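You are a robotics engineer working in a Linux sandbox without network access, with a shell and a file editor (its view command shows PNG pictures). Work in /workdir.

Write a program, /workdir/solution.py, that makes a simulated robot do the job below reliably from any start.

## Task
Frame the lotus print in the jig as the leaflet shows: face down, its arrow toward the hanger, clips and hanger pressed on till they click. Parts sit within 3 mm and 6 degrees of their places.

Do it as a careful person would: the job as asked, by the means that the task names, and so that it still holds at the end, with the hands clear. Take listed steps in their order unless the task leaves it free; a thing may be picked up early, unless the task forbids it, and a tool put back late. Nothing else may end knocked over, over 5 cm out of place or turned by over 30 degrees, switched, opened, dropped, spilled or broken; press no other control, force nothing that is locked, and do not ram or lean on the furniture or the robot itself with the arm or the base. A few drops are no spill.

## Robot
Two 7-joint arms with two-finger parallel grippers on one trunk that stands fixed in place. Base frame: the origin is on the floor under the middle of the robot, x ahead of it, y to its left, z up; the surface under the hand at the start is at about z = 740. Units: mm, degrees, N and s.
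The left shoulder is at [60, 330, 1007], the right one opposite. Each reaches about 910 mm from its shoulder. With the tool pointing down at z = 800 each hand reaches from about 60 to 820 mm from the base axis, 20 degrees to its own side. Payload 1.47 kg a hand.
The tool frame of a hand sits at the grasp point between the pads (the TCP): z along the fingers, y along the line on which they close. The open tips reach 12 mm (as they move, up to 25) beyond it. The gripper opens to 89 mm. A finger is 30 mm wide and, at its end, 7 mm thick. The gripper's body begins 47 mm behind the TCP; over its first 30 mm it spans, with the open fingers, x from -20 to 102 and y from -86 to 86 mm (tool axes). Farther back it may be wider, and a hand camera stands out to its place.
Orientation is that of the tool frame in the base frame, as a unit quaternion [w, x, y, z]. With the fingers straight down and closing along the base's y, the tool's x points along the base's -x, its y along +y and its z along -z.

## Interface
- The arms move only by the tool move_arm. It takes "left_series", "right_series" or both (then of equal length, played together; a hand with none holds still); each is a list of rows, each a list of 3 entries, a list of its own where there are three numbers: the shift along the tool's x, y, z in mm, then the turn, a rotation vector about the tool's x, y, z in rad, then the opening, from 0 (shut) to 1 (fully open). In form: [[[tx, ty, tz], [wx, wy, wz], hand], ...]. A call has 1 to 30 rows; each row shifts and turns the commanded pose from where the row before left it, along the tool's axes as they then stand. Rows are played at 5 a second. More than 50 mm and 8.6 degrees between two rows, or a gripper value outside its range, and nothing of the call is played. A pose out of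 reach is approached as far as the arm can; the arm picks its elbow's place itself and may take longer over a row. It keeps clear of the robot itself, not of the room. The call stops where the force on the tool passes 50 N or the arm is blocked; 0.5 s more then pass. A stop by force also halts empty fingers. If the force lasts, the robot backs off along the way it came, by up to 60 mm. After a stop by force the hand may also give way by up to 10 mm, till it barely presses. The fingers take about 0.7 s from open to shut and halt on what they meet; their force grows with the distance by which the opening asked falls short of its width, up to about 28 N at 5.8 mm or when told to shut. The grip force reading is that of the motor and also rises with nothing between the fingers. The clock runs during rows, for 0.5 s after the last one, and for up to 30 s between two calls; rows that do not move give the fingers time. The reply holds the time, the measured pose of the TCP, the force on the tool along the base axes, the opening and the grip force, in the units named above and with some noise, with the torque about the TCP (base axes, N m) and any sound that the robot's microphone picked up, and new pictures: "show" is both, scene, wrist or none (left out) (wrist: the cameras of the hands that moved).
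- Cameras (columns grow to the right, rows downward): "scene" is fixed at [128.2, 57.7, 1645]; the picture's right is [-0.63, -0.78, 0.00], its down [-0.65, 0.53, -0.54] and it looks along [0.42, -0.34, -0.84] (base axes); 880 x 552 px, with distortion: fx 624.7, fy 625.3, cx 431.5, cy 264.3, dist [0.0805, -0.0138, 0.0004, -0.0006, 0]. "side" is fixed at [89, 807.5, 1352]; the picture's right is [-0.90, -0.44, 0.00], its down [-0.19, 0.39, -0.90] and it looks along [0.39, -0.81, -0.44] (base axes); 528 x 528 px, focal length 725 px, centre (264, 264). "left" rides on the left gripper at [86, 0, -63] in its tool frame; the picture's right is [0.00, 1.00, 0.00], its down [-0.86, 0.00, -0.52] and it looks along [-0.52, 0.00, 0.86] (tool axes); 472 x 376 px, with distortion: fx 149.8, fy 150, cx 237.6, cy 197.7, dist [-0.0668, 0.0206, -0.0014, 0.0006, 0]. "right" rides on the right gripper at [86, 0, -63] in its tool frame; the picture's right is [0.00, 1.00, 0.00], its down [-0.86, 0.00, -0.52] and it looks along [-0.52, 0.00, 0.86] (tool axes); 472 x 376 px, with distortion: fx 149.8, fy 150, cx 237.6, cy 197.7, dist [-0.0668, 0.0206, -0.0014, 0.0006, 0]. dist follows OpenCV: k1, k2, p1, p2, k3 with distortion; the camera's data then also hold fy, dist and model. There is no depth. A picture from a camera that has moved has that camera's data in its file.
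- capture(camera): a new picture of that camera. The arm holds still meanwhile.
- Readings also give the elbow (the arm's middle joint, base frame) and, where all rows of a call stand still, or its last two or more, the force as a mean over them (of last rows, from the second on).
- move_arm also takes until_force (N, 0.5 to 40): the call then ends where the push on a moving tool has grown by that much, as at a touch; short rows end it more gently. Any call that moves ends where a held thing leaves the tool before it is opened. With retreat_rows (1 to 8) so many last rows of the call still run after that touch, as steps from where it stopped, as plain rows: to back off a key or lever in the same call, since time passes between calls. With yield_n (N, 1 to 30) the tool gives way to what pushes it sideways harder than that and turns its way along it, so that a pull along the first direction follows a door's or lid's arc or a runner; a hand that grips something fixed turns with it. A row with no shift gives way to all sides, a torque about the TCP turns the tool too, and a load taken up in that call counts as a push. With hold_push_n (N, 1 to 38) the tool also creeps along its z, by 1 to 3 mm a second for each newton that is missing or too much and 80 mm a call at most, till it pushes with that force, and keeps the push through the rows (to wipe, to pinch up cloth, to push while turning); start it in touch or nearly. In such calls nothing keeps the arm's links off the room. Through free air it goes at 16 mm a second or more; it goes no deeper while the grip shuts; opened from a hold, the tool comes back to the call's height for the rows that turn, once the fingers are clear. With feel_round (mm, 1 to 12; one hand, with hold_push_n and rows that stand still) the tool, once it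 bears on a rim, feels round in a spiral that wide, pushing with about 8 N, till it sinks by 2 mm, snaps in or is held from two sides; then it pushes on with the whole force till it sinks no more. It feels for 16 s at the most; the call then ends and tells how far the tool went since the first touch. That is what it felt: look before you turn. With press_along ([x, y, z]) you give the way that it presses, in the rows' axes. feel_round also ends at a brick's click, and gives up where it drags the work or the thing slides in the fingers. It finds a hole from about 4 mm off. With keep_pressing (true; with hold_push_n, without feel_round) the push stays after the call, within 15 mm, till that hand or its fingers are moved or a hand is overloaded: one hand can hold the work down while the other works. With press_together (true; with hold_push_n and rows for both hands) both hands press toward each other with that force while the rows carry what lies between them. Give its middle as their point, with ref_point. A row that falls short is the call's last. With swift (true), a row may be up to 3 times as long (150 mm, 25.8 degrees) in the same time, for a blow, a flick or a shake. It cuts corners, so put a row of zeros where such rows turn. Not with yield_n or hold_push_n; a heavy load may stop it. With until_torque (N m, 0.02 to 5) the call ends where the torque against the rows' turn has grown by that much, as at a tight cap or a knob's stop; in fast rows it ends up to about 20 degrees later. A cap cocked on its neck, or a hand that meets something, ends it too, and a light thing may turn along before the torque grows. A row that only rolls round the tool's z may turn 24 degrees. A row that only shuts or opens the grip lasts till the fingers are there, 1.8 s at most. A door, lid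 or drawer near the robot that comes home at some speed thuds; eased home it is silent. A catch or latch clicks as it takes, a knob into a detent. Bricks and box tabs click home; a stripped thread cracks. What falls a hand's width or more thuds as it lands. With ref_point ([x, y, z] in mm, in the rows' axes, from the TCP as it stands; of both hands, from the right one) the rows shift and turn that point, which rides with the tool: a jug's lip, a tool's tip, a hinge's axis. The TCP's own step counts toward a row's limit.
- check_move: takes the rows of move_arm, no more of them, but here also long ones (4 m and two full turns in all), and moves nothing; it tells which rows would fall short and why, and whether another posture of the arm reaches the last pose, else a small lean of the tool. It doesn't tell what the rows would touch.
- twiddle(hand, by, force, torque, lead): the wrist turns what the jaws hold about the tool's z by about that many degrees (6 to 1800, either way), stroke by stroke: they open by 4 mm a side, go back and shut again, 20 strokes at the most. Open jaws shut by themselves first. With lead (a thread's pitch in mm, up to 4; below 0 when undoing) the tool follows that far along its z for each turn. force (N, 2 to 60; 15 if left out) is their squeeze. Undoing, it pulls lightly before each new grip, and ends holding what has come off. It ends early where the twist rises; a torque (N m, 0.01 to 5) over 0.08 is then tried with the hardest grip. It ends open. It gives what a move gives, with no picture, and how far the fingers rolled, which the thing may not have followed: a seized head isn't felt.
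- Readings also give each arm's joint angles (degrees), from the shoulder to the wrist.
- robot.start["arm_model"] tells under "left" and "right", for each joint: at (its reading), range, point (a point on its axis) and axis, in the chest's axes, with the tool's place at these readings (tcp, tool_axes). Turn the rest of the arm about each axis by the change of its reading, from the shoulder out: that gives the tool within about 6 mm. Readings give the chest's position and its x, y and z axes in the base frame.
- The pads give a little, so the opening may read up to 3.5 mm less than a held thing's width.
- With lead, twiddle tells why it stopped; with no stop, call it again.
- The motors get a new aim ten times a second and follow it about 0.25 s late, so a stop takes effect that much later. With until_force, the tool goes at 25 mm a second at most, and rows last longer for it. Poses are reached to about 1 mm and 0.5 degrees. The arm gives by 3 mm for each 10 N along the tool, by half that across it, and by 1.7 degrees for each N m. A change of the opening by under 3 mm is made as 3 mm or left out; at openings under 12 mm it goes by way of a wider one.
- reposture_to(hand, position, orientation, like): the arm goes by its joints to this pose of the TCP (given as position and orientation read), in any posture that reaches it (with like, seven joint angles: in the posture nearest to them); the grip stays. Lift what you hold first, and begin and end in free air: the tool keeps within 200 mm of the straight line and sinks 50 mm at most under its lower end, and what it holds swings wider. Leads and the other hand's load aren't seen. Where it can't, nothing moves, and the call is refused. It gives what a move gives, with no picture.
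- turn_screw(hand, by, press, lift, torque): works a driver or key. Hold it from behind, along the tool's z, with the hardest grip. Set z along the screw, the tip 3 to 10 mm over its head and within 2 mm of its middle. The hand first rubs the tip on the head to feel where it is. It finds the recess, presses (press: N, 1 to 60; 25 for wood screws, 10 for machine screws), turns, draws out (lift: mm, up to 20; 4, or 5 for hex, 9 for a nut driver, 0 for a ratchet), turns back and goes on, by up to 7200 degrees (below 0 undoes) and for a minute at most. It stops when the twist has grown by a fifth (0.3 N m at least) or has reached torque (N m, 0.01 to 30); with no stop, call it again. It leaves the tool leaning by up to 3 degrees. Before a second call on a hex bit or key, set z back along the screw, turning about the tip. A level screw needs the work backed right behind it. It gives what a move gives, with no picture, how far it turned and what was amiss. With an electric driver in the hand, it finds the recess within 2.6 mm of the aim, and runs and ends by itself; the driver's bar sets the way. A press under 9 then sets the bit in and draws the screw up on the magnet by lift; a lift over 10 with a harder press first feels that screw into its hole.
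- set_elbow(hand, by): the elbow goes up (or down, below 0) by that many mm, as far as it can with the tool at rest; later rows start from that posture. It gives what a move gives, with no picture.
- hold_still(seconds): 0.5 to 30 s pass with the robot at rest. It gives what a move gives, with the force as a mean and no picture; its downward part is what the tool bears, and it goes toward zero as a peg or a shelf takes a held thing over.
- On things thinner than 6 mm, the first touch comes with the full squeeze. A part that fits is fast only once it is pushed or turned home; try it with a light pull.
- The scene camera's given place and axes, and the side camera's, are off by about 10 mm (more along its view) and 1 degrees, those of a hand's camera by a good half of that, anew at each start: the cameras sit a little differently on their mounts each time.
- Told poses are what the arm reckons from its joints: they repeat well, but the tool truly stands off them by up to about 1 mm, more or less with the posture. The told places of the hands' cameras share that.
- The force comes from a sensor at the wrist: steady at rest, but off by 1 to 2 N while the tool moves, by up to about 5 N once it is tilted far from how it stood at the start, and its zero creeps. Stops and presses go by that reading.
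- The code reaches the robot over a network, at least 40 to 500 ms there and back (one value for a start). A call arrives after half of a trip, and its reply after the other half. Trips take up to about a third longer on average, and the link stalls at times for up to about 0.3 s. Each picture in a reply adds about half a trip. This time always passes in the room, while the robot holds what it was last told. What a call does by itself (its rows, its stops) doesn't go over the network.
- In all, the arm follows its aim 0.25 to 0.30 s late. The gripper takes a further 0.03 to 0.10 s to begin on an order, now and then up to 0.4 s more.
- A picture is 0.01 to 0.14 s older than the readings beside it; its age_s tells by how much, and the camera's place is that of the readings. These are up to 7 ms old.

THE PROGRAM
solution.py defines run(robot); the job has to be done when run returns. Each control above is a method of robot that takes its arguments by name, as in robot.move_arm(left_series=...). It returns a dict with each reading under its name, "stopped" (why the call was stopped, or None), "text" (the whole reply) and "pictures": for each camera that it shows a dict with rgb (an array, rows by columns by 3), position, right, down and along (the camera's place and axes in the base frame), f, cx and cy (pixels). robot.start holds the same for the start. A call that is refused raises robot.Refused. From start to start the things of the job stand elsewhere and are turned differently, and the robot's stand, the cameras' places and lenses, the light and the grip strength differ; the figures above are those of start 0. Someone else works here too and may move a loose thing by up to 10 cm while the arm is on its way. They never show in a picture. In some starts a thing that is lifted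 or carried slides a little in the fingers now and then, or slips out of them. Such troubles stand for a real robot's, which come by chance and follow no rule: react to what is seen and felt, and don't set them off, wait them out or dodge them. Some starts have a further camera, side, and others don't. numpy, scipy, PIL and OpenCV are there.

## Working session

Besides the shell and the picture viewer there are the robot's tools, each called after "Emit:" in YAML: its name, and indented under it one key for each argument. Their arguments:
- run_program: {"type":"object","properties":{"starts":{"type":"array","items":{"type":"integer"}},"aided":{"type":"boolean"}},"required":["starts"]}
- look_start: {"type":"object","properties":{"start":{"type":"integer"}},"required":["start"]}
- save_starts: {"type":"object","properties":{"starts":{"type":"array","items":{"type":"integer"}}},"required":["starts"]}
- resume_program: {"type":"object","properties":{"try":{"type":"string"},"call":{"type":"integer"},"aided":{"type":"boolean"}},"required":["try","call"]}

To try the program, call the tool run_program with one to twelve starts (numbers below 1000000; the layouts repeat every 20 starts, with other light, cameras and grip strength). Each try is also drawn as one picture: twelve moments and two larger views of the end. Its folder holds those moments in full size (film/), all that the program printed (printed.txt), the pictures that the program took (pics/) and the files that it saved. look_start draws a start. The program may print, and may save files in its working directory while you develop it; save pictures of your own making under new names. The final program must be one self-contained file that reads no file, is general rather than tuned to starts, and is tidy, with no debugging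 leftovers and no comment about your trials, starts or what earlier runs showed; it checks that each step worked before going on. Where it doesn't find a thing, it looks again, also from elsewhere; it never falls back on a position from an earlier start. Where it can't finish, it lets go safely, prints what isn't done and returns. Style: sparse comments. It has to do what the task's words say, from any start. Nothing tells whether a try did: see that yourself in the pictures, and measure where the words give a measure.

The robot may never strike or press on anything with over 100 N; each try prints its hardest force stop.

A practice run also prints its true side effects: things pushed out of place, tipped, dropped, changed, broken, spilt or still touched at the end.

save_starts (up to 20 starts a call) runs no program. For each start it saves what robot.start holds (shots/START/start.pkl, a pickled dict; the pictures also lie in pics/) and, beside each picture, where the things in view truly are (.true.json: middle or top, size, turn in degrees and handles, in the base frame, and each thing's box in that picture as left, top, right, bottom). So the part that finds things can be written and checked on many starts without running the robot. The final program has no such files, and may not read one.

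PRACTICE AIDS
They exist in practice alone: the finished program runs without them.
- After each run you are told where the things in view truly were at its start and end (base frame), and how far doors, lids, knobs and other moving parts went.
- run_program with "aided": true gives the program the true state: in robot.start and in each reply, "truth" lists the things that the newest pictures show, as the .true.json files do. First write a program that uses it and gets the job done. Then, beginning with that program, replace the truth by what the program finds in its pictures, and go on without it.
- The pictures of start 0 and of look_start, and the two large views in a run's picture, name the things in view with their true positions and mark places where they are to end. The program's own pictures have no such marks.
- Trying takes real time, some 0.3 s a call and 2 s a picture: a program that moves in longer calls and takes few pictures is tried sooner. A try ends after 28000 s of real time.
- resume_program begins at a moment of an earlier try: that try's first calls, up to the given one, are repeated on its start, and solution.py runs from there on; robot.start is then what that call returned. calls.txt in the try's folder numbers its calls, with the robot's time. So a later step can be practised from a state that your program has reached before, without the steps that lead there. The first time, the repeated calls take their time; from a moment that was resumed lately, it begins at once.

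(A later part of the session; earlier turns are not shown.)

```bash
cd /workdir && sed -n 330,700p src/p7_steps.py; cat dev/r3.py; cat build.py; cat dev/ed.py
```

```text
        floor = corner()[2] + sunk
        log('sheet corner', sheet.kind, corner() - (x, y, level - sunk), arm.force, arm.reply['right_moment'])  #dbg
        arm.move(standing((x, y, floor + 2), 7))
        found = arm.touch(standing((-REBATE_X - 8, y, floor + 2), 7), force=1.5, step=0.8)
        log('sheet wall', found, corner() - (-REBATE_X, y, level), arm.force, arm.reply['right_moment'])  #dbg
        x = corner()[0] + 1.2 - (BAR_HEIGHT - level - 2) * np.tan(np.radians(7))
        arm.play([standing((x, y, floor + 1.5), dip) for dip in (5.5, 4, 2.5)])
        found = arm.play([standing((x, y, floor + 1.5), dip) for dip in np.arange(2, -4, -0.4)], until_force=1.2)
        dip = np.degrees(np.arcsin((inv(self.jig) @ arm.pose @ sheet.in_hand)[2, 0])) + 0.5
        log('sheet level', found, dip, corner() - (-REBATE_X, y, level), arm.force, arm.reply['right_moment'])  #dbg
        arm.play([standing((x, y - 1, floor + 1.5 + sheet.grip * lean / 120), dip, lean) for lean in np.linspace(0, 35, 8)[1:]], 1)
        found = arm.touch(standing((x, -REBATE_Y - 4, floor + 0.7 + sheet.grip * 0.29), dip, 35), force=1.5, step=0.8)
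        log('sheet foot', found, corner() - (-REBATE_X, -REBATE_Y, level), arm.force, arm.reply['right_moment'])  #dbg
        arm.held = None
        for width in 14, 26, 40:
            arm.jaws(width)
        tip = apply(inv(self.jig) @ arm.pose, (0, -20, tip_reach(40)))
        angles = np.linspace(np.arctan2(tip[2] - level, tip[1] + REBATE_Y), np.arcsin((BAR_HEIGHT + 6.5 - level) / 112), 9)[1:]
        way = [(tip[0], 112 * np.cos(a) - REBATE_Y, level + 112 * np.sin(a)) for a in angles]
        way += [(tip[0], y, way[-1][2]) for y in np.linspace(way[-1][1], REBATE_Y + 12, 9)[1:]]
        arm.play([shift(*self.jig[:3, :3] @ (point - tip)) @ arm.pose for point in way], 1)
        arm.rise(30)

    def settle_sheet(self, name, top):
        """Feels whether a sheet lies flat in the rebate; where it rides on a bar, draws it off with the fingertips."""
        arm, signs = self.arm, np.array([(1, 1), (-1, -1), (1, -1), (-1, 1)])
        spots = np.c_[signs * (REBATE_X - 24, REBATE_Y - 11), np.full(4, top)]
        for _ in range(5):
            self.sight_jig(self.see(self.jig[:3, 3], 180, 200, 0, 0, 0))
            heights = [self.feel_height(spot, above=BAR_HEIGHT + 14 - top) for spot in spots[:2]]
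            log('sheet heights', name, np.array(heights))  #dbg
            if max(heights) < 2.5:
                return
            heights += [self.feel_height(spot, above=BAR_HEIGHT + 14 - top) for spot in spots[2:]]
            way = -unit(np.r_[np.array(heights) @ signs, 0])
            self.feel_height(way * (45, 53, 0) / max(abs(way[1]), 0.7) - 8 * way + Z * top, above=BAR_HEIGHT + 14 - top)
            arm.play(line(arm.pose, shift(*self.jig[:3, :3] @ way * 10) @ arm.pose, 1.5), hold_push_n=4)
            log('sheet drawn', np.array(heights), way, arm.force)  #dbg
            arm.rise(15)
        raise Trouble(f"the {name} does not lie flat")

    def lay_sheet(self, name):
        level = LIP + sum(THICK[layer] for layer in LAYERS[:LAYERS.index(name)])
        if name not in self.seated:
            sheet = self.arm.held or self.pick_sheet(name)
            self.lower_sheet(level)
            self.seated[name] = sheet, shift(0, -SHEET_HEIGHT / 2, level + THICK[name] / 2) @ turn(X * -90)
        self.settle_sheet(name, level + THICK[name])

    def recover(self, trouble):
        if not self.arm.held:
            self.arm.move(self.arm.pose @ shift(z=-35), 15)
        if isinstance(trouble, Lost):
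            thing = trouble.thing
            if thing.kind in PARTS:
                self.loose.remove(thing)
                self.look_round(thing.middle, thing.kind)
            elif thing.kind in self.standing:
                self.find_rack()
            elif thing.kind in SHEETS:
                raise trouble
            else:
                self.find_fallen_bar(thing)

    def attempt(self, step, *arguments):
        """Does a step, with a few more tries after a trouble; tells whether it is done."""
        trouble = None
        for _ in range(5):
            try:
                if trouble:
                    self.recover(trouble)
                step(*arguments)
                return True
            except Trouble as error:
                trouble = error
                print(*arguments, error)
                log(traceback.format_exc())  #dbg
        return False
RESUME=None
def run(robot):
    job=Job(robot)
    try:
        if RESUME: restore(job,RESUME)
        else:
            job.arm.park_left(); job.calibrate(); job.find_rack(); job.find_bars(); job.find_parts()
            log('found',[(t.kind,P(t.T)) for t in job.loose]); log('room',job.room)
        steps=[(job.seat_bar,n) for n in BAR_SEATS]+[(job.seat_part,n) for n in PART_SEATS if 'key' in n]+[(job.lay_sheet,n) for n in LAYERS]+[(job.seat_part,n) for n in PART_SEATS if 'key' not in n]
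        for f,n in steps:
            if n in job.seated: continue
            ckpt(job,n)
            if n=='near right clip': job.find_parts()
            if not job.attempt(f,n) and 'key' not in n: break
    except Exception as e:
        log(traceback.format_exc()); print(repr(e))
    job.arm.held=None; job.arm.look(); job.arm.rise(80,look=True)
    log('real',time.time()-D.t0)
import sys,glob,re
mode=sys.argv[1] if len(sys.argv)>1 else 'dev'
src=''.join(open(f).read() for f in sorted(glob.glob('/workdir/src/p*.py')))
if mode=='final':
    src=''.join(l for l in src.splitlines(True) if not l.rstrip().endswith('#dbg')).rstrip()+'\n'
else:
    src+='\n'+open('/workdir/dev/dbg.py').read()
    for f in sys.argv[2:]: src+='\n'+open(f).read()
compile(src,'solution.py','exec'); open('/workdir/solution.py','w').write(src); print(mode,len(src.splitlines()),'lines')
def sub(f,a,b,n=1):
    f='/workdir/'+f; s=open(f).read(); assert s.count(a)>=1,(f,a); open(f,'w').write(s.replace(a,b) if n==0 else s.replace(a,b,n))
def cut(f,a,b,new):
    f='/workdir/'+f; s=open(f).read(); i=s.index(a); j=s.index(b,i) if b else len(s); open(f,'w').write(s[:i]+new+s[j:])
P1,P2,P3,P4,P5,P6,P7=['src/p%s.py'%n for n in ('1_shapes','2_vision','3_arm','4_find','5_grasp','6_job','7_steps')]
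```

```bash
cd /workdir && cat dev/dbg.py; cat dev/t44.py; cat dev/lib.py; cat dev/lg.sh dev/mv.sh; cat dev/r4.py; ls runs | tail -40
```

```text
import pickle, time, traceback, os
np.set_printoptions(suppress=True, linewidth=200, precision=2)
class D: tag=''; n=0; calls=0; f=None; t0=time.time(); robot=None; truth={}
def log(*a):
    if D.f is None: D.f=open('log.txt','w')
    print('[c%d p%d]'%(D.calls,D.n),*[round(float(v),2) if isinstance(v,(float,np.floating)) else v for v in a],file=D.f,flush=True)
def P(T): return '(%.1f %.1f %.1f y%.1f t%.1f)'%(*T[:3,3],yaw_of(T),tilt_of(T))
class Spy:
    def __init__(s,robot):
        s._r=robot; s.start=robot.start; s.Refused=robot.Refused; D.cf=open('moves.txt','w')
    def __getattr__(s,name):
        f=getattr(s._r,name)
        def g(**kw):
            t=time.time(); D.calls+=1; r=f(**kw)
            if 'right_position' in r:
                o={k:v for k,v in kw.items() if not k.endswith('series')}
                extra={k:v for k,v in r.items() if not k.startswith(('left','right','chest')) and k not in('text','pictures','truth','stopped','time_s')}
                print(D.calls,name,len(kw.get('right_series',[])),o,'t',r['time_s'],r['right_position'],'w',r['right_grip_width'],r['right_finger_force'],'F',r['right_ft_force'],'M',r['right_moment'],'J',np.round(r['right_joint angles']).astype(int),'E',np.round(r['right_elbow']).astype(int),'STOP '+str(r['stopped']) if r['stopped'] else '',extra or '','%.1fs'%(time.time()-t),file=D.cf,flush=True)
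            if D.calls==3 or 'click' in r.get('text','') or kw.get('feel_round'): print('   TEXT',[l for l in r['text'].splitlines() if not l.startswith(('left','right','chest','truth'))][:6] if D.calls>3 else '',file=D.cf,flush=True)
            if r.get('truth'): D.truth=r['truth']
            return r
        return g
_vi=View.__init__
def _view_init(self,picture,reading,width,lens):
    _vi(self,picture,reading,width,lens); self.n=D.n
    os.makedirs('views',exist_ok=True); pickle.dump((dict(picture),width,D.tag,D.truth,reading,_state()),open('views/%03d.pkl'%D.n,'wb')); D.n+=1
View.__init__=_view_init

D.job=None
def _state():
    j=D.job
    if j is None: return None
    f=lambda t:(t.kind,t.T.copy(),None if t.in_hand is None else t.in_hand.copy())
    import inspect
    return dict(jig=j.jig,rack=j.rack,board=j.board,lens=dict(j.arm.lens),standing=dict(j.standing),room=dict(j.room),loose=[f(t) for t in j.loose],seated={k:(t.kind,s) for k,(t,s) in j.seated.items()},held=f(j.arm.held) if j.arm.held else None,stack=[q.function for q in inspect.stack(0)[2:9]][::-1])
_ji=Bench.__init__
def _job_init(self,robot):
    cv2.setNumThreads(1); _ji(self,Spy(robot)); D.job=self
Bench.__init__=_job_init

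_play=Arm.play
def _play2(self,poses,settle=0,look=False,**o):
    poses=list(poses); r=_play(self,poses,settle,look,**o)
    if poses and not self.reply['stopped']: print('   ERR',D.calls,settle,(self.pose-poses[-1])[:3,3].round(2),rotvec_of(inv(poses[-1])@self.pose).round(2),file=D.cf)
    return r
Arm.play=_play2
def ckpt(job,name):
    st=_state(); st['calls']=D.calls+getattr(D,'base',0); st['asked']=job.arm.asked
    os.makedirs('ckpt',exist_ok=True); pickle.dump(st,open('ckpt/%s.pkl'%name.replace(' ','_'),'wb')); log('CKPT',name,st['calls'])
def _thing(k,T=None,ih=None):
    t=Thing(k,PARTS[k] if k in PARTS else SHEETS[k] if k in SHEETS else BARS[LONG if k=='long bar' else SHORT],T); t.in_hand=ih; return t
def restore(job,path):
    st=pickle.load(open(path,'rb')); job.jig,job.rack,job.board,job.standing=st['jig'],st['rack'],st['board'],st['standing']
    job.room=st['room']; job.arm.lens.update(st['lens']); job.loose=[_thing(*a) for a in st['loose']]; job.seated={k:(_thing(kind,job.jig@s),s) for k,(kind,s) in st['seated'].items()}
    job.arm.asked=st['asked']; D.base=st['calls']
exec(open('lib.py').read())
import re
def spot_pin(view,foot,mode=0):
    level=flat(*foot[:2],foot[2]+2.2)
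    points=grid(level,(-8,8.1),(-8,8.1),0.25)
    I=view.sample(view.image,points); I=I/np.nanmedian(I,(0,1))
    f=np.nan_to_num((I[...,0]+I[...,1])/2-I[...,2] if mode==0 else np.log((I[...,1]+.1)/(I[...,2]+.1)) if mode==1 else I[...,1]-I[...,2]).astype(np.float32)
    layer=cv2.GaussianBlur(f,(0,0),6)-cv2.GaussianBlur(f,(0,0),14)
    layer=layer*np.exp(-0.5*(np.linalg.norm(points-level[:3,3],axis=-1)/12)**2)**0
    at=np.unravel_index(layer[12:-12,12:-12].argmax(),layer[12:-12,12:-12].shape)
    w=np.maximum(layer-0.8*layer[12:-12,12:-12][at],0)*(np.linalg.norm(points-points[12:-12,12:-12][at],axis=-1)<3)
    return (points*w[...,None]).sum((0,1))/w.sum()-2.2*Z, layer[12:-12,12:-12][at]
goal,ih,jig,seen=pickle.load(open('/workdir/runs/014_start24/goal.pkl','rb'))
for v in load('014_start24')[3:]:
    print(v.n,round(yaw_of(v.tool)),[spot_pin(v,apply(jig@seen,(0,0,-7)),m)[0][:2] for m in range(3)])
print('entry',apply(goal,(-2.1,0.15,0))[:2])
ent=[('012_start4',91,412),('012_start4',159,641),('012_start24',90,493),('012_start24',101,619),('012_start24',108,674),('012_start24',123,838),('012_start24',129,855),('012_start44',103,314),('012_start44',109,357),('012_start44',115,402),('012_start44',121,419),('012_start44',127,444),('012_start10',98,479),('012_start10',110,516)]
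cache={}
for run,n,c in ent:
    if run not in cache: cache[run]={v.n:v for v in load(run)}
    vs=cache[run]; v=vs[n-1]; s=v.state
    line_=[l for l in open('/workdir/runs/%s/moves.txt'%run) if l.startswith('%d '%c)][0]
    pos=np.array(eval(re.search(r' t [\d.]+ (\[[^]]*\])',line_).group(1)))
    kind,_,ih=s['held']
    pads_=shift(z=tip_reach(14)-5); f=lambda x: nudge(pads_,x)@inv(pads_)@ih
    x,share,tried=fit([v],lambda x,view:[(PARTS[kind],view.seen(view.tool@f(x)))],[2, 0.5, 0.7, 1, 4, 2],spacing=1.5); ih1=f(x)
    R=(s['jig']@min((S for kk,S in PART_SEATS.values() if kk==kind),key=lambda S:apart((s['jig']@S)[:3,3],pos)))
    T=R@inv(ih1); T[:3,3]=pos   # tool at entry
    x2,sh,_=fit([v],lambda x,view:[(PARTS[kind],view.seen(view.tool@nudge(np.eye(4),x)@ih))],[2,0.5,0.01,0.01,0.01,2],spacing=1.5); ih2=nudge(np.eye(4),x2)@ih
    first='hover' not in vs[n-2].tag
    pins=[spot_pin(v,apply(R,(0,0,-7)),m) for m in range(3)]
    print(run,n-1,kind,first,'refit dx %.1f'%x2[0],'miss',[((apply(T@ih2,(0,0,-7))-p)@T[:3,:3])[:2] for p,_ in pins],np.round([q for _,q in pins],2))
import glob,pickle,sys,time,json,os
for _f in sorted(glob.glob('/workdir/src/p*.py')): exec(compile(open(_f).read(),_f,'exec'))
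from mont import montage,crop
np.set_printoptions(suppress=True,linewidth=170,precision=2)
def overlay(v,items,box=None,s=4,col=(0,255,255),cam=False,gamma=1,creases=False,others=()):
    items=items if cam else [(b,v.seen(T)) for b,T in items]
    oth=[(b,v.seen(T)) for b,T in others]
    pts=[v.outline(b,T,items[:i]+items[i+1:]+oth,1.2,creases)[1] for i,(b,T) in enumerate(items)]
    pts=np.concatenate(pts) if pts else np.zeros((0,2))
    x0,y0,x1,y1=box if box is not None else (0,0,472,376)
    x0=min(max(x0,0),460);y0=min(max(y0,0),366); x1=max(x1,x0+5); y1=max(y1,y0+5)
    im=cv2.resize((255*(v.image.clip(0,255)/255.)**gamma).astype(np.uint8)[y0:y1,x0:x1],None,fx=s,fy=s,interpolation=cv2.INTER_CUBIC)
    for a,b in (pts-[x0,y0]+0.5)*s-0.5:
        if 0<=b<im.shape[0]-1 and 0<=a<im.shape[1]-1: im[int(round(b)),int(round(a))]=col
    return np.ascontiguousarray(im[::-1,::-1])
def around(v,p,r):
    a,b=v.project(np.array(p,float)).astype(int); return (a-r,b-r,a+r,b+r)
def label(im,t,y=12):
    im=np.ascontiguousarray(im); cv2.putText(im,str(t),(2,y),0,0.45,(255,255,0),1); return im
def load(run,lens=None,tags=None):
    lens0=lens; lens=lens or newlens(); out=[]
    for f in sorted(glob.glob(glob.glob('/workdir/runs/'+run)[0]+'/views/*.pkl')):
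        p,w,tag,truth,*more=pickle.load(open(f,'rb'))
        if tags and not tag.startswith(tuple(tags)): continue
        v=View(p,more[0] if more else None,w,lens)
        if not more: v.reading=v.told@inv(shift(-1.9,0,3.7)@MOUNT if run.endswith('t13') else MOUNT)
        v.state=more[1] if len(more)>1 else None
        if v.state: v.lens=v.state['lens'] if lens0 is None else lens; tag=tag+'/'.join(v.state['stack'][-5:-1])
        v.tag=tag; v.truth=truth; v.n=int(os.path.basename(f)[:3]); out.append(v)
    return out
def up(v,s=1): return label(crop(v.rgb,(0,0,472,376),s),'%d %s'%(v.n,v.tag))
def P(T): return '(%.1f %.1f %.1f y%.1f t%.1f)'%(*T[:3,3],yaw_of(T),tilt_of(T))
def log(*a): print(*[round(float(v),2) if isinstance(v,(float,np.floating)) else v for v in a])
def tr(v,n): return [t for t in v.truth if n in t['name']]
cv2.setNumThreads(1)
def newlens(): return {'told':MOUNT.copy(),'mount':MOUNT,'gain':np.ones(3,np.float32)}
def scatter(sets,xr,yr,n=420,step=(0.2,0.2)):
    im=np.full((n,n,3),255,np.uint8); px=lambda x:int((x-xr[0])/(xr[1]-xr[0])*n); py=lambda y:int(n-(y-yr[0])/(yr[1]-yr[0])*n)
    for x in np.arange(xr[0],xr[1],step[0]): cv2.line(im,(px(x),0),(px(x),n),(220,)*3); cv2.putText(im,'%.3g'%round(x,3),(px(x),n-3),0,0.35,(0,0,0))
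    for y in np.arange(yr[0],yr[1],step[1]): cv2.line(im,(0,py(y)),(n,py(y)),(220,)*3); cv2.putText(im,'%.3g'%round(y,3),(0,py(y)),0,0.35,(0,0,0))
    for Q,col in sets:
        for x,y in Q:
            if 0<=px(x)<n and 0<=py(y)<n: im[py(y),px(x)]=col
    return im
#!/bin/bash
# usage: lg.sh run start [n] [exclude]
grep -v "\] part \|\] bar [0-9]\|~~~\|^    \|^ *^" /workdir/runs/$1_start$2/log.txt | grep -v "${4:-zzzz}" | sed 's/  */ /g; s/File "solution.py", //' | tail -${3:-30} | cut -c1-${W:-190}
#!/bin/bash
# usage: mv.sh run start from to
awk -v a=$3 -v b=${4:-99999} '/^[0-9]/{n=$1} n>=a && n<=b && !/ERR/' /workdir/runs/$1_start$2/moves.txt | sed "s/move_arm //; s/  */ /g; s/'until_force': /uf/; s/'show': 'wrist'/pic/; s/'swift': True/sw/; s/STOP stopped in /STOP /; s/(right hand): //; s/the force on the tool changed by as much as was asked.*/touch/; s/, / /g" | cut -c1-${W:-230}
RESUME='/workdir/runs/012_start24/ckpt/near_right_clip.pkl'
def run(robot):
    job=Job(robot); restore(job,RESUME); arm=job.arm
    try:
        kind,seat=PART_SEATS['near right clip']
        part=job.fetch(kind,seat)
        view=job.hover(lambda: shift(z=34)@job.seat_poses(part,part.in_hand,seat,job.relief())[0])
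        seen=job.sight_seat(view,kind,seat)
        goal=job.jig@seen@inv(part.in_hand)
        log('CK hover',D.calls+D.base, P(goal), part.in_hand[:3,3]); pickle.dump((goal,part.in_hand,job.jig,seen),open('goal.pkl','wb'))
        for yaw in 90,180,0:
            arm.travel(goal@shift(z=-34)@turn(Z*-yaw),job.relief(),look=True)
        arm.move(goal@shift(z=-20),look=True)
        def where(): return (inv(goal)@arm.pose)[:3,3]*(1,1,-1)
        def rep(t): log(t,where(),arm.force@goal[:3,:3],np.array(arm.reply['right_moment'])@goal[:3,:3],arm.reply['stopped'] and 'stop',arm.reply.get('heard'))
        def down(x,y,f=2.5):
            arm.move(goal@shift(x,y,-8),10,0); arm.touch(goal@shift(x,y,0.5),force=f,step=1.0); rep('touch'); h=where(); arm.rise(7.5-h[2],settle=0); return h
        hs=[down(x,0) for x in (0,-0.8,0.8,-1.6,1.6,-2.4,2.4,-3.2,3.2,-4,4,-5,5)]
        ref=min(hs,key=lambda h:h[2])
        for y in -0.6,0.6,-1.2,1.2,-1.8,1.8: down(ref[0],y)
        for x in -6,6,-7,7,-8,8,-9,9: down(x,0,1.5)
        arm.move(goal@shift(z=-20),look=True)
    except Exception as e:
        log(traceback.format_exc()); print(repr(e))
    log('real',time.time()-D.t0)
002_start1
003_start1
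004_start1
005_start2
006_start0
006_start8
007_start10
007_start11
007_start12
007_start13
007_start15
007_start16
007_start3
007_start4
007_start5
007_start6
007_start7
007_start9
008_start0
008_start4
008_start7
009_start0
009_start3
009_start4
009_start5
009_start6
009_start7
010_start0
010_start4
010_start6
010_start7
011_start4
012_start10
012_start24
012_start30
012_start4
012_start44
012_start50
013_start24
014_start24
```

```bash
cd /workdir && grep -h "heard" runs/012_start*/moves.txt | sed "s/.*\({'heard[^}]*}\).*/\1/" | sort | uniq -c | sort -rn | head; ls runs/012_start30/ckpt runs/012_start50/ckpt; grep CKPT runs/012_start30/log.txt runs/012_start50/log.txt; grep -h "seated" runs/012_start*/log.txt | grep -v "bar seated" | cut -c1-150
```

```text
      7 {'heard': 'snap'}
      5 {'heard': 'snap', 'stops so far': '1, the hardest at 56 N'}
      2 {'heard': 'snap', 'stops so far': '1, the hardest at 72 N'}
runs/012_start30/ckpt:
far_bar.pkl
far_left_key.pkl
far_right_key.pkl
left_bar.pkl
mount.pkl
near_bar.pkl
near_left_key.pkl
near_right_key.pkl
pane.pkl
right_bar.pkl

runs/012_start50/ckpt:
backing.pkl
far_bar.pkl
far_left_key.pkl
far_right_key.pkl
left_bar.pkl
mount.pkl
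near_bar.pkl
near_left_key.pkl
near_right_key.pkl
pane.pkl
print.pkl
right_bar.pkl
runs/012_start30/log.txt:[c22 p20] CKPT right bar 22
runs/012_start30/log.txt:[c37 p23] CKPT left bar 37
runs/012_start30/log.txt:[c49 p26] CKPT near bar 49
runs/012_start30/log.txt:[c119 p44] CKPT far bar 119
runs/012_start30/log.txt:[c157 p54] CKPT near right key 157
runs/012_start30/log.txt:[c453 p83] CKPT near left key 453
runs/012_start30/log.txt:[c470 p89] CKPT far right key 470
runs/012_start30/log.txt:[c488 p95] CKPT far left key 488
runs/012_start30/log.txt:[c515 p101] CKPT pane 515
runs/012_start30/log.txt:[c540 p104] CKPT mount 540
runs/012_start50/log.txt:[c20 p18] CKPT right bar 20
runs/012_start50/log.txt:[c29 p21] CKPT left bar 29
runs/012_start50/log.txt:[c48 p27] CKPT near bar 48
runs/012_start50/log.txt:[c57 p30] CKPT far bar 57
runs/012_start50/log.txt:[c67 p33] CKPT near right key 67
runs/012_start50/log.txt:[c87 p39] CKPT near left key 87
runs/012_start50/log.txt:[c103 p45] CKPT far right key 103
runs/012_start50/log.txt:[c123 p51] CKPT far left key 123
runs/012_start50/log.txt:[c181 p75] CKPT pane 181
runs/012_start50/log.txt:[c206 p78] CKPT mount 206
runs/012_start50/log.txt:[c232 p81] CKPT print 232
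runs/012_start50/log.txt:[c258 p84] CKPT backing 258
[c82 p36] seated near right key [ 0.51 -1.86 -0.05] [-0.21 -0.06 -0.15] 0.87 54.0
[c98 p42] seated near left key [-2.7   0.57 -0.08] [-0.    0.2  -2.39] 0.92 37.0
[c126 p54] seated far right key [-0.72 -0.32 -0.17] [-0.03  0.34 -0.78] 0.83 48.0
[c153 p63] seated far left key [-1.45 -0.23  0.22] [-0.04 -0.21  1.19] 0.95 44.0
[c487 p100] seated near right clip [-1.21 -1.03 -0.01] [0.17 0.   1.97] 0.82 80.0
[c507 p106] seated near left clip [-0.85 -1.02  0.04] [-0.01  0.03 -0.13] 0.64 80.0
[c524 p112] seated far right clip [-0.78  1.64 -0.01] [-0.02  0.16  0.62] 0.64 80.0
[c78 p36] seated near right key [ 0.78 -0.58 -0.12] [ 0.01  0.16 -0.31] 1.0 44.0
[c96 p42] seated near left key [-0.9   0.55 -0.14] [0.07 0.11 2.88] 0.85 39.0
[c133 p51] seated far right key [ 0.57  0.26 -0.13] [-0.04  0.25 -1.43] 0.98 43.0
[c151 p57] seated far left key [-1.73 -0.51 -0.11] [-0.08  0.1   1.5 ] 0.91 44.0
[c501 p92] seated near right clip [ 0.3  -0.65 -0.25] [ 0.01  0.1  -1.68] 0.7 74.0
[c627 p103] seated near left clip [ 0.5   0.51 -0.03] [-0.11 -0.1   1.47] 0.68 76.0
[c682 p110] seated far right clip [ 0.48  0.28 -0.16] [0.06 0.07 1.02] 0.7 73.0
[c846 p125] seated far left clip [-1.26  0.57  0.19] [ 0.03 -0.08 -1.02] 0.87 76.0
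[c863 p131] seated hanger [ 0.81  0.28 -0.06] [0.37 0.12 0.81] 0.86 138.0
[c453 p83] seated near right key [ 0.82 -0.3   0.25] [ 0.01 -0.27  0.55] 0.92 39.0
[c470 p89] seated near left key [-0.1  -1.02  0.07] [ 0.01  0.25 -0.35] 1.0 47.0
[c488 p95] seated far right key [ 0.4   0.32 -0.18] [-0.07  0.23  0.93] 0.95 39.0
[c515 p101] seated far left key [-0.56  0.04  0.31] [ 0.02 -0.22  1.6 ] 0.93 46.0
[c77 p36] seated near right key [1.1  0.25 0.32] [-0.02 -0.18 -0.2 ] 0.98 49.0
[c128 p45] seated near left key [-0.58  0.48 -0.18] [-0.03  0.13 -1.72] 0.9 50.0
[c145 p51] seated far right key [ 1.49 -0.7   0.23] [ 0.04 -0.05 -0.42] 0.96 50.0
[c189 p57] seated far left key [-0.81  0.2   0.26] [ 0.02 -0.22  2.33] 0.89 44.0
[c367 p82] seated near right clip [-0.67 -1.51  0.14] [-0.15  0.03  1.6 ] 0.4 87.0
[c420 p93] seated near left clip [-0.49  0.76 -0.24] [-0.09  0.05 -1.28] 0.64 86.0
[c486 p106] seated far right clip [-1.25  0.71 -0.05] [ 0.08 -0.02 -2.5 ] 0.4 87.0
[c601 p149] seated far left clip [ 1.04 -0.58 -0.33] [-0.14 -0.06 -0.78] 0.49 89.0
[c649 p161] seated hanger [ 0.74 -0.04  0.11] [ 0.54 -0.13  5.56] 0.81 159.0
[c90 p39] seated near right key [ 1.96 -0.95  0.13] [-0.02 -0.25 -0.11] 0.93 40.0
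[c138 p75] seated far right key [ 0.3  -0.71 -0.22] [-0.09  0.25 -2.95] 0.8 46.0
[c166 p81] seated far left key [-1.14 -0.8   0.21] [0.05 0.04 0.25] 0.9 40.0
[c322 p105] seated near right clip [-0.69 -1.2   0.11] [ 0.22 -0.13 -0.81] 0.75 80.0
[c365 p111] seated near left clip [-0.04 -1.31 -0.18] [-0.    0.21  1.19] 0.45 78.0
[c410 p117] seated far right clip [-0.82 -0.74  0.17] [-0.   -0.11 -5.07] 0.75 80.0
[c427 p123] seated far left clip [-0.63 -1.82 -0.15] [0.01 0.06 4.93] 0.46 78.0
[c452 p129] seated hanger [ 0.7  -0.32 -0.14] [0.35 0.1  2.22] 0.86 141.0
[c87 p39] seated near right key [-0.66  0.19 -0.06] [ 0.   -0.01 -3.54] 0.46 39.0
[c103 p45] seated near left key [-1.    0.1   0.08] [ 0.26 -0.2   4.02] 0.73 49.0
[c123 p51] seated far right key [1.27 0.33 0.21] [-0.04 -0.25  0.97] 0.95 40.0
[c181 p75] seated far left key [-0.47  0.42  0.26] [ 0.03 -0.09  1.51] 0.9 58.0
```

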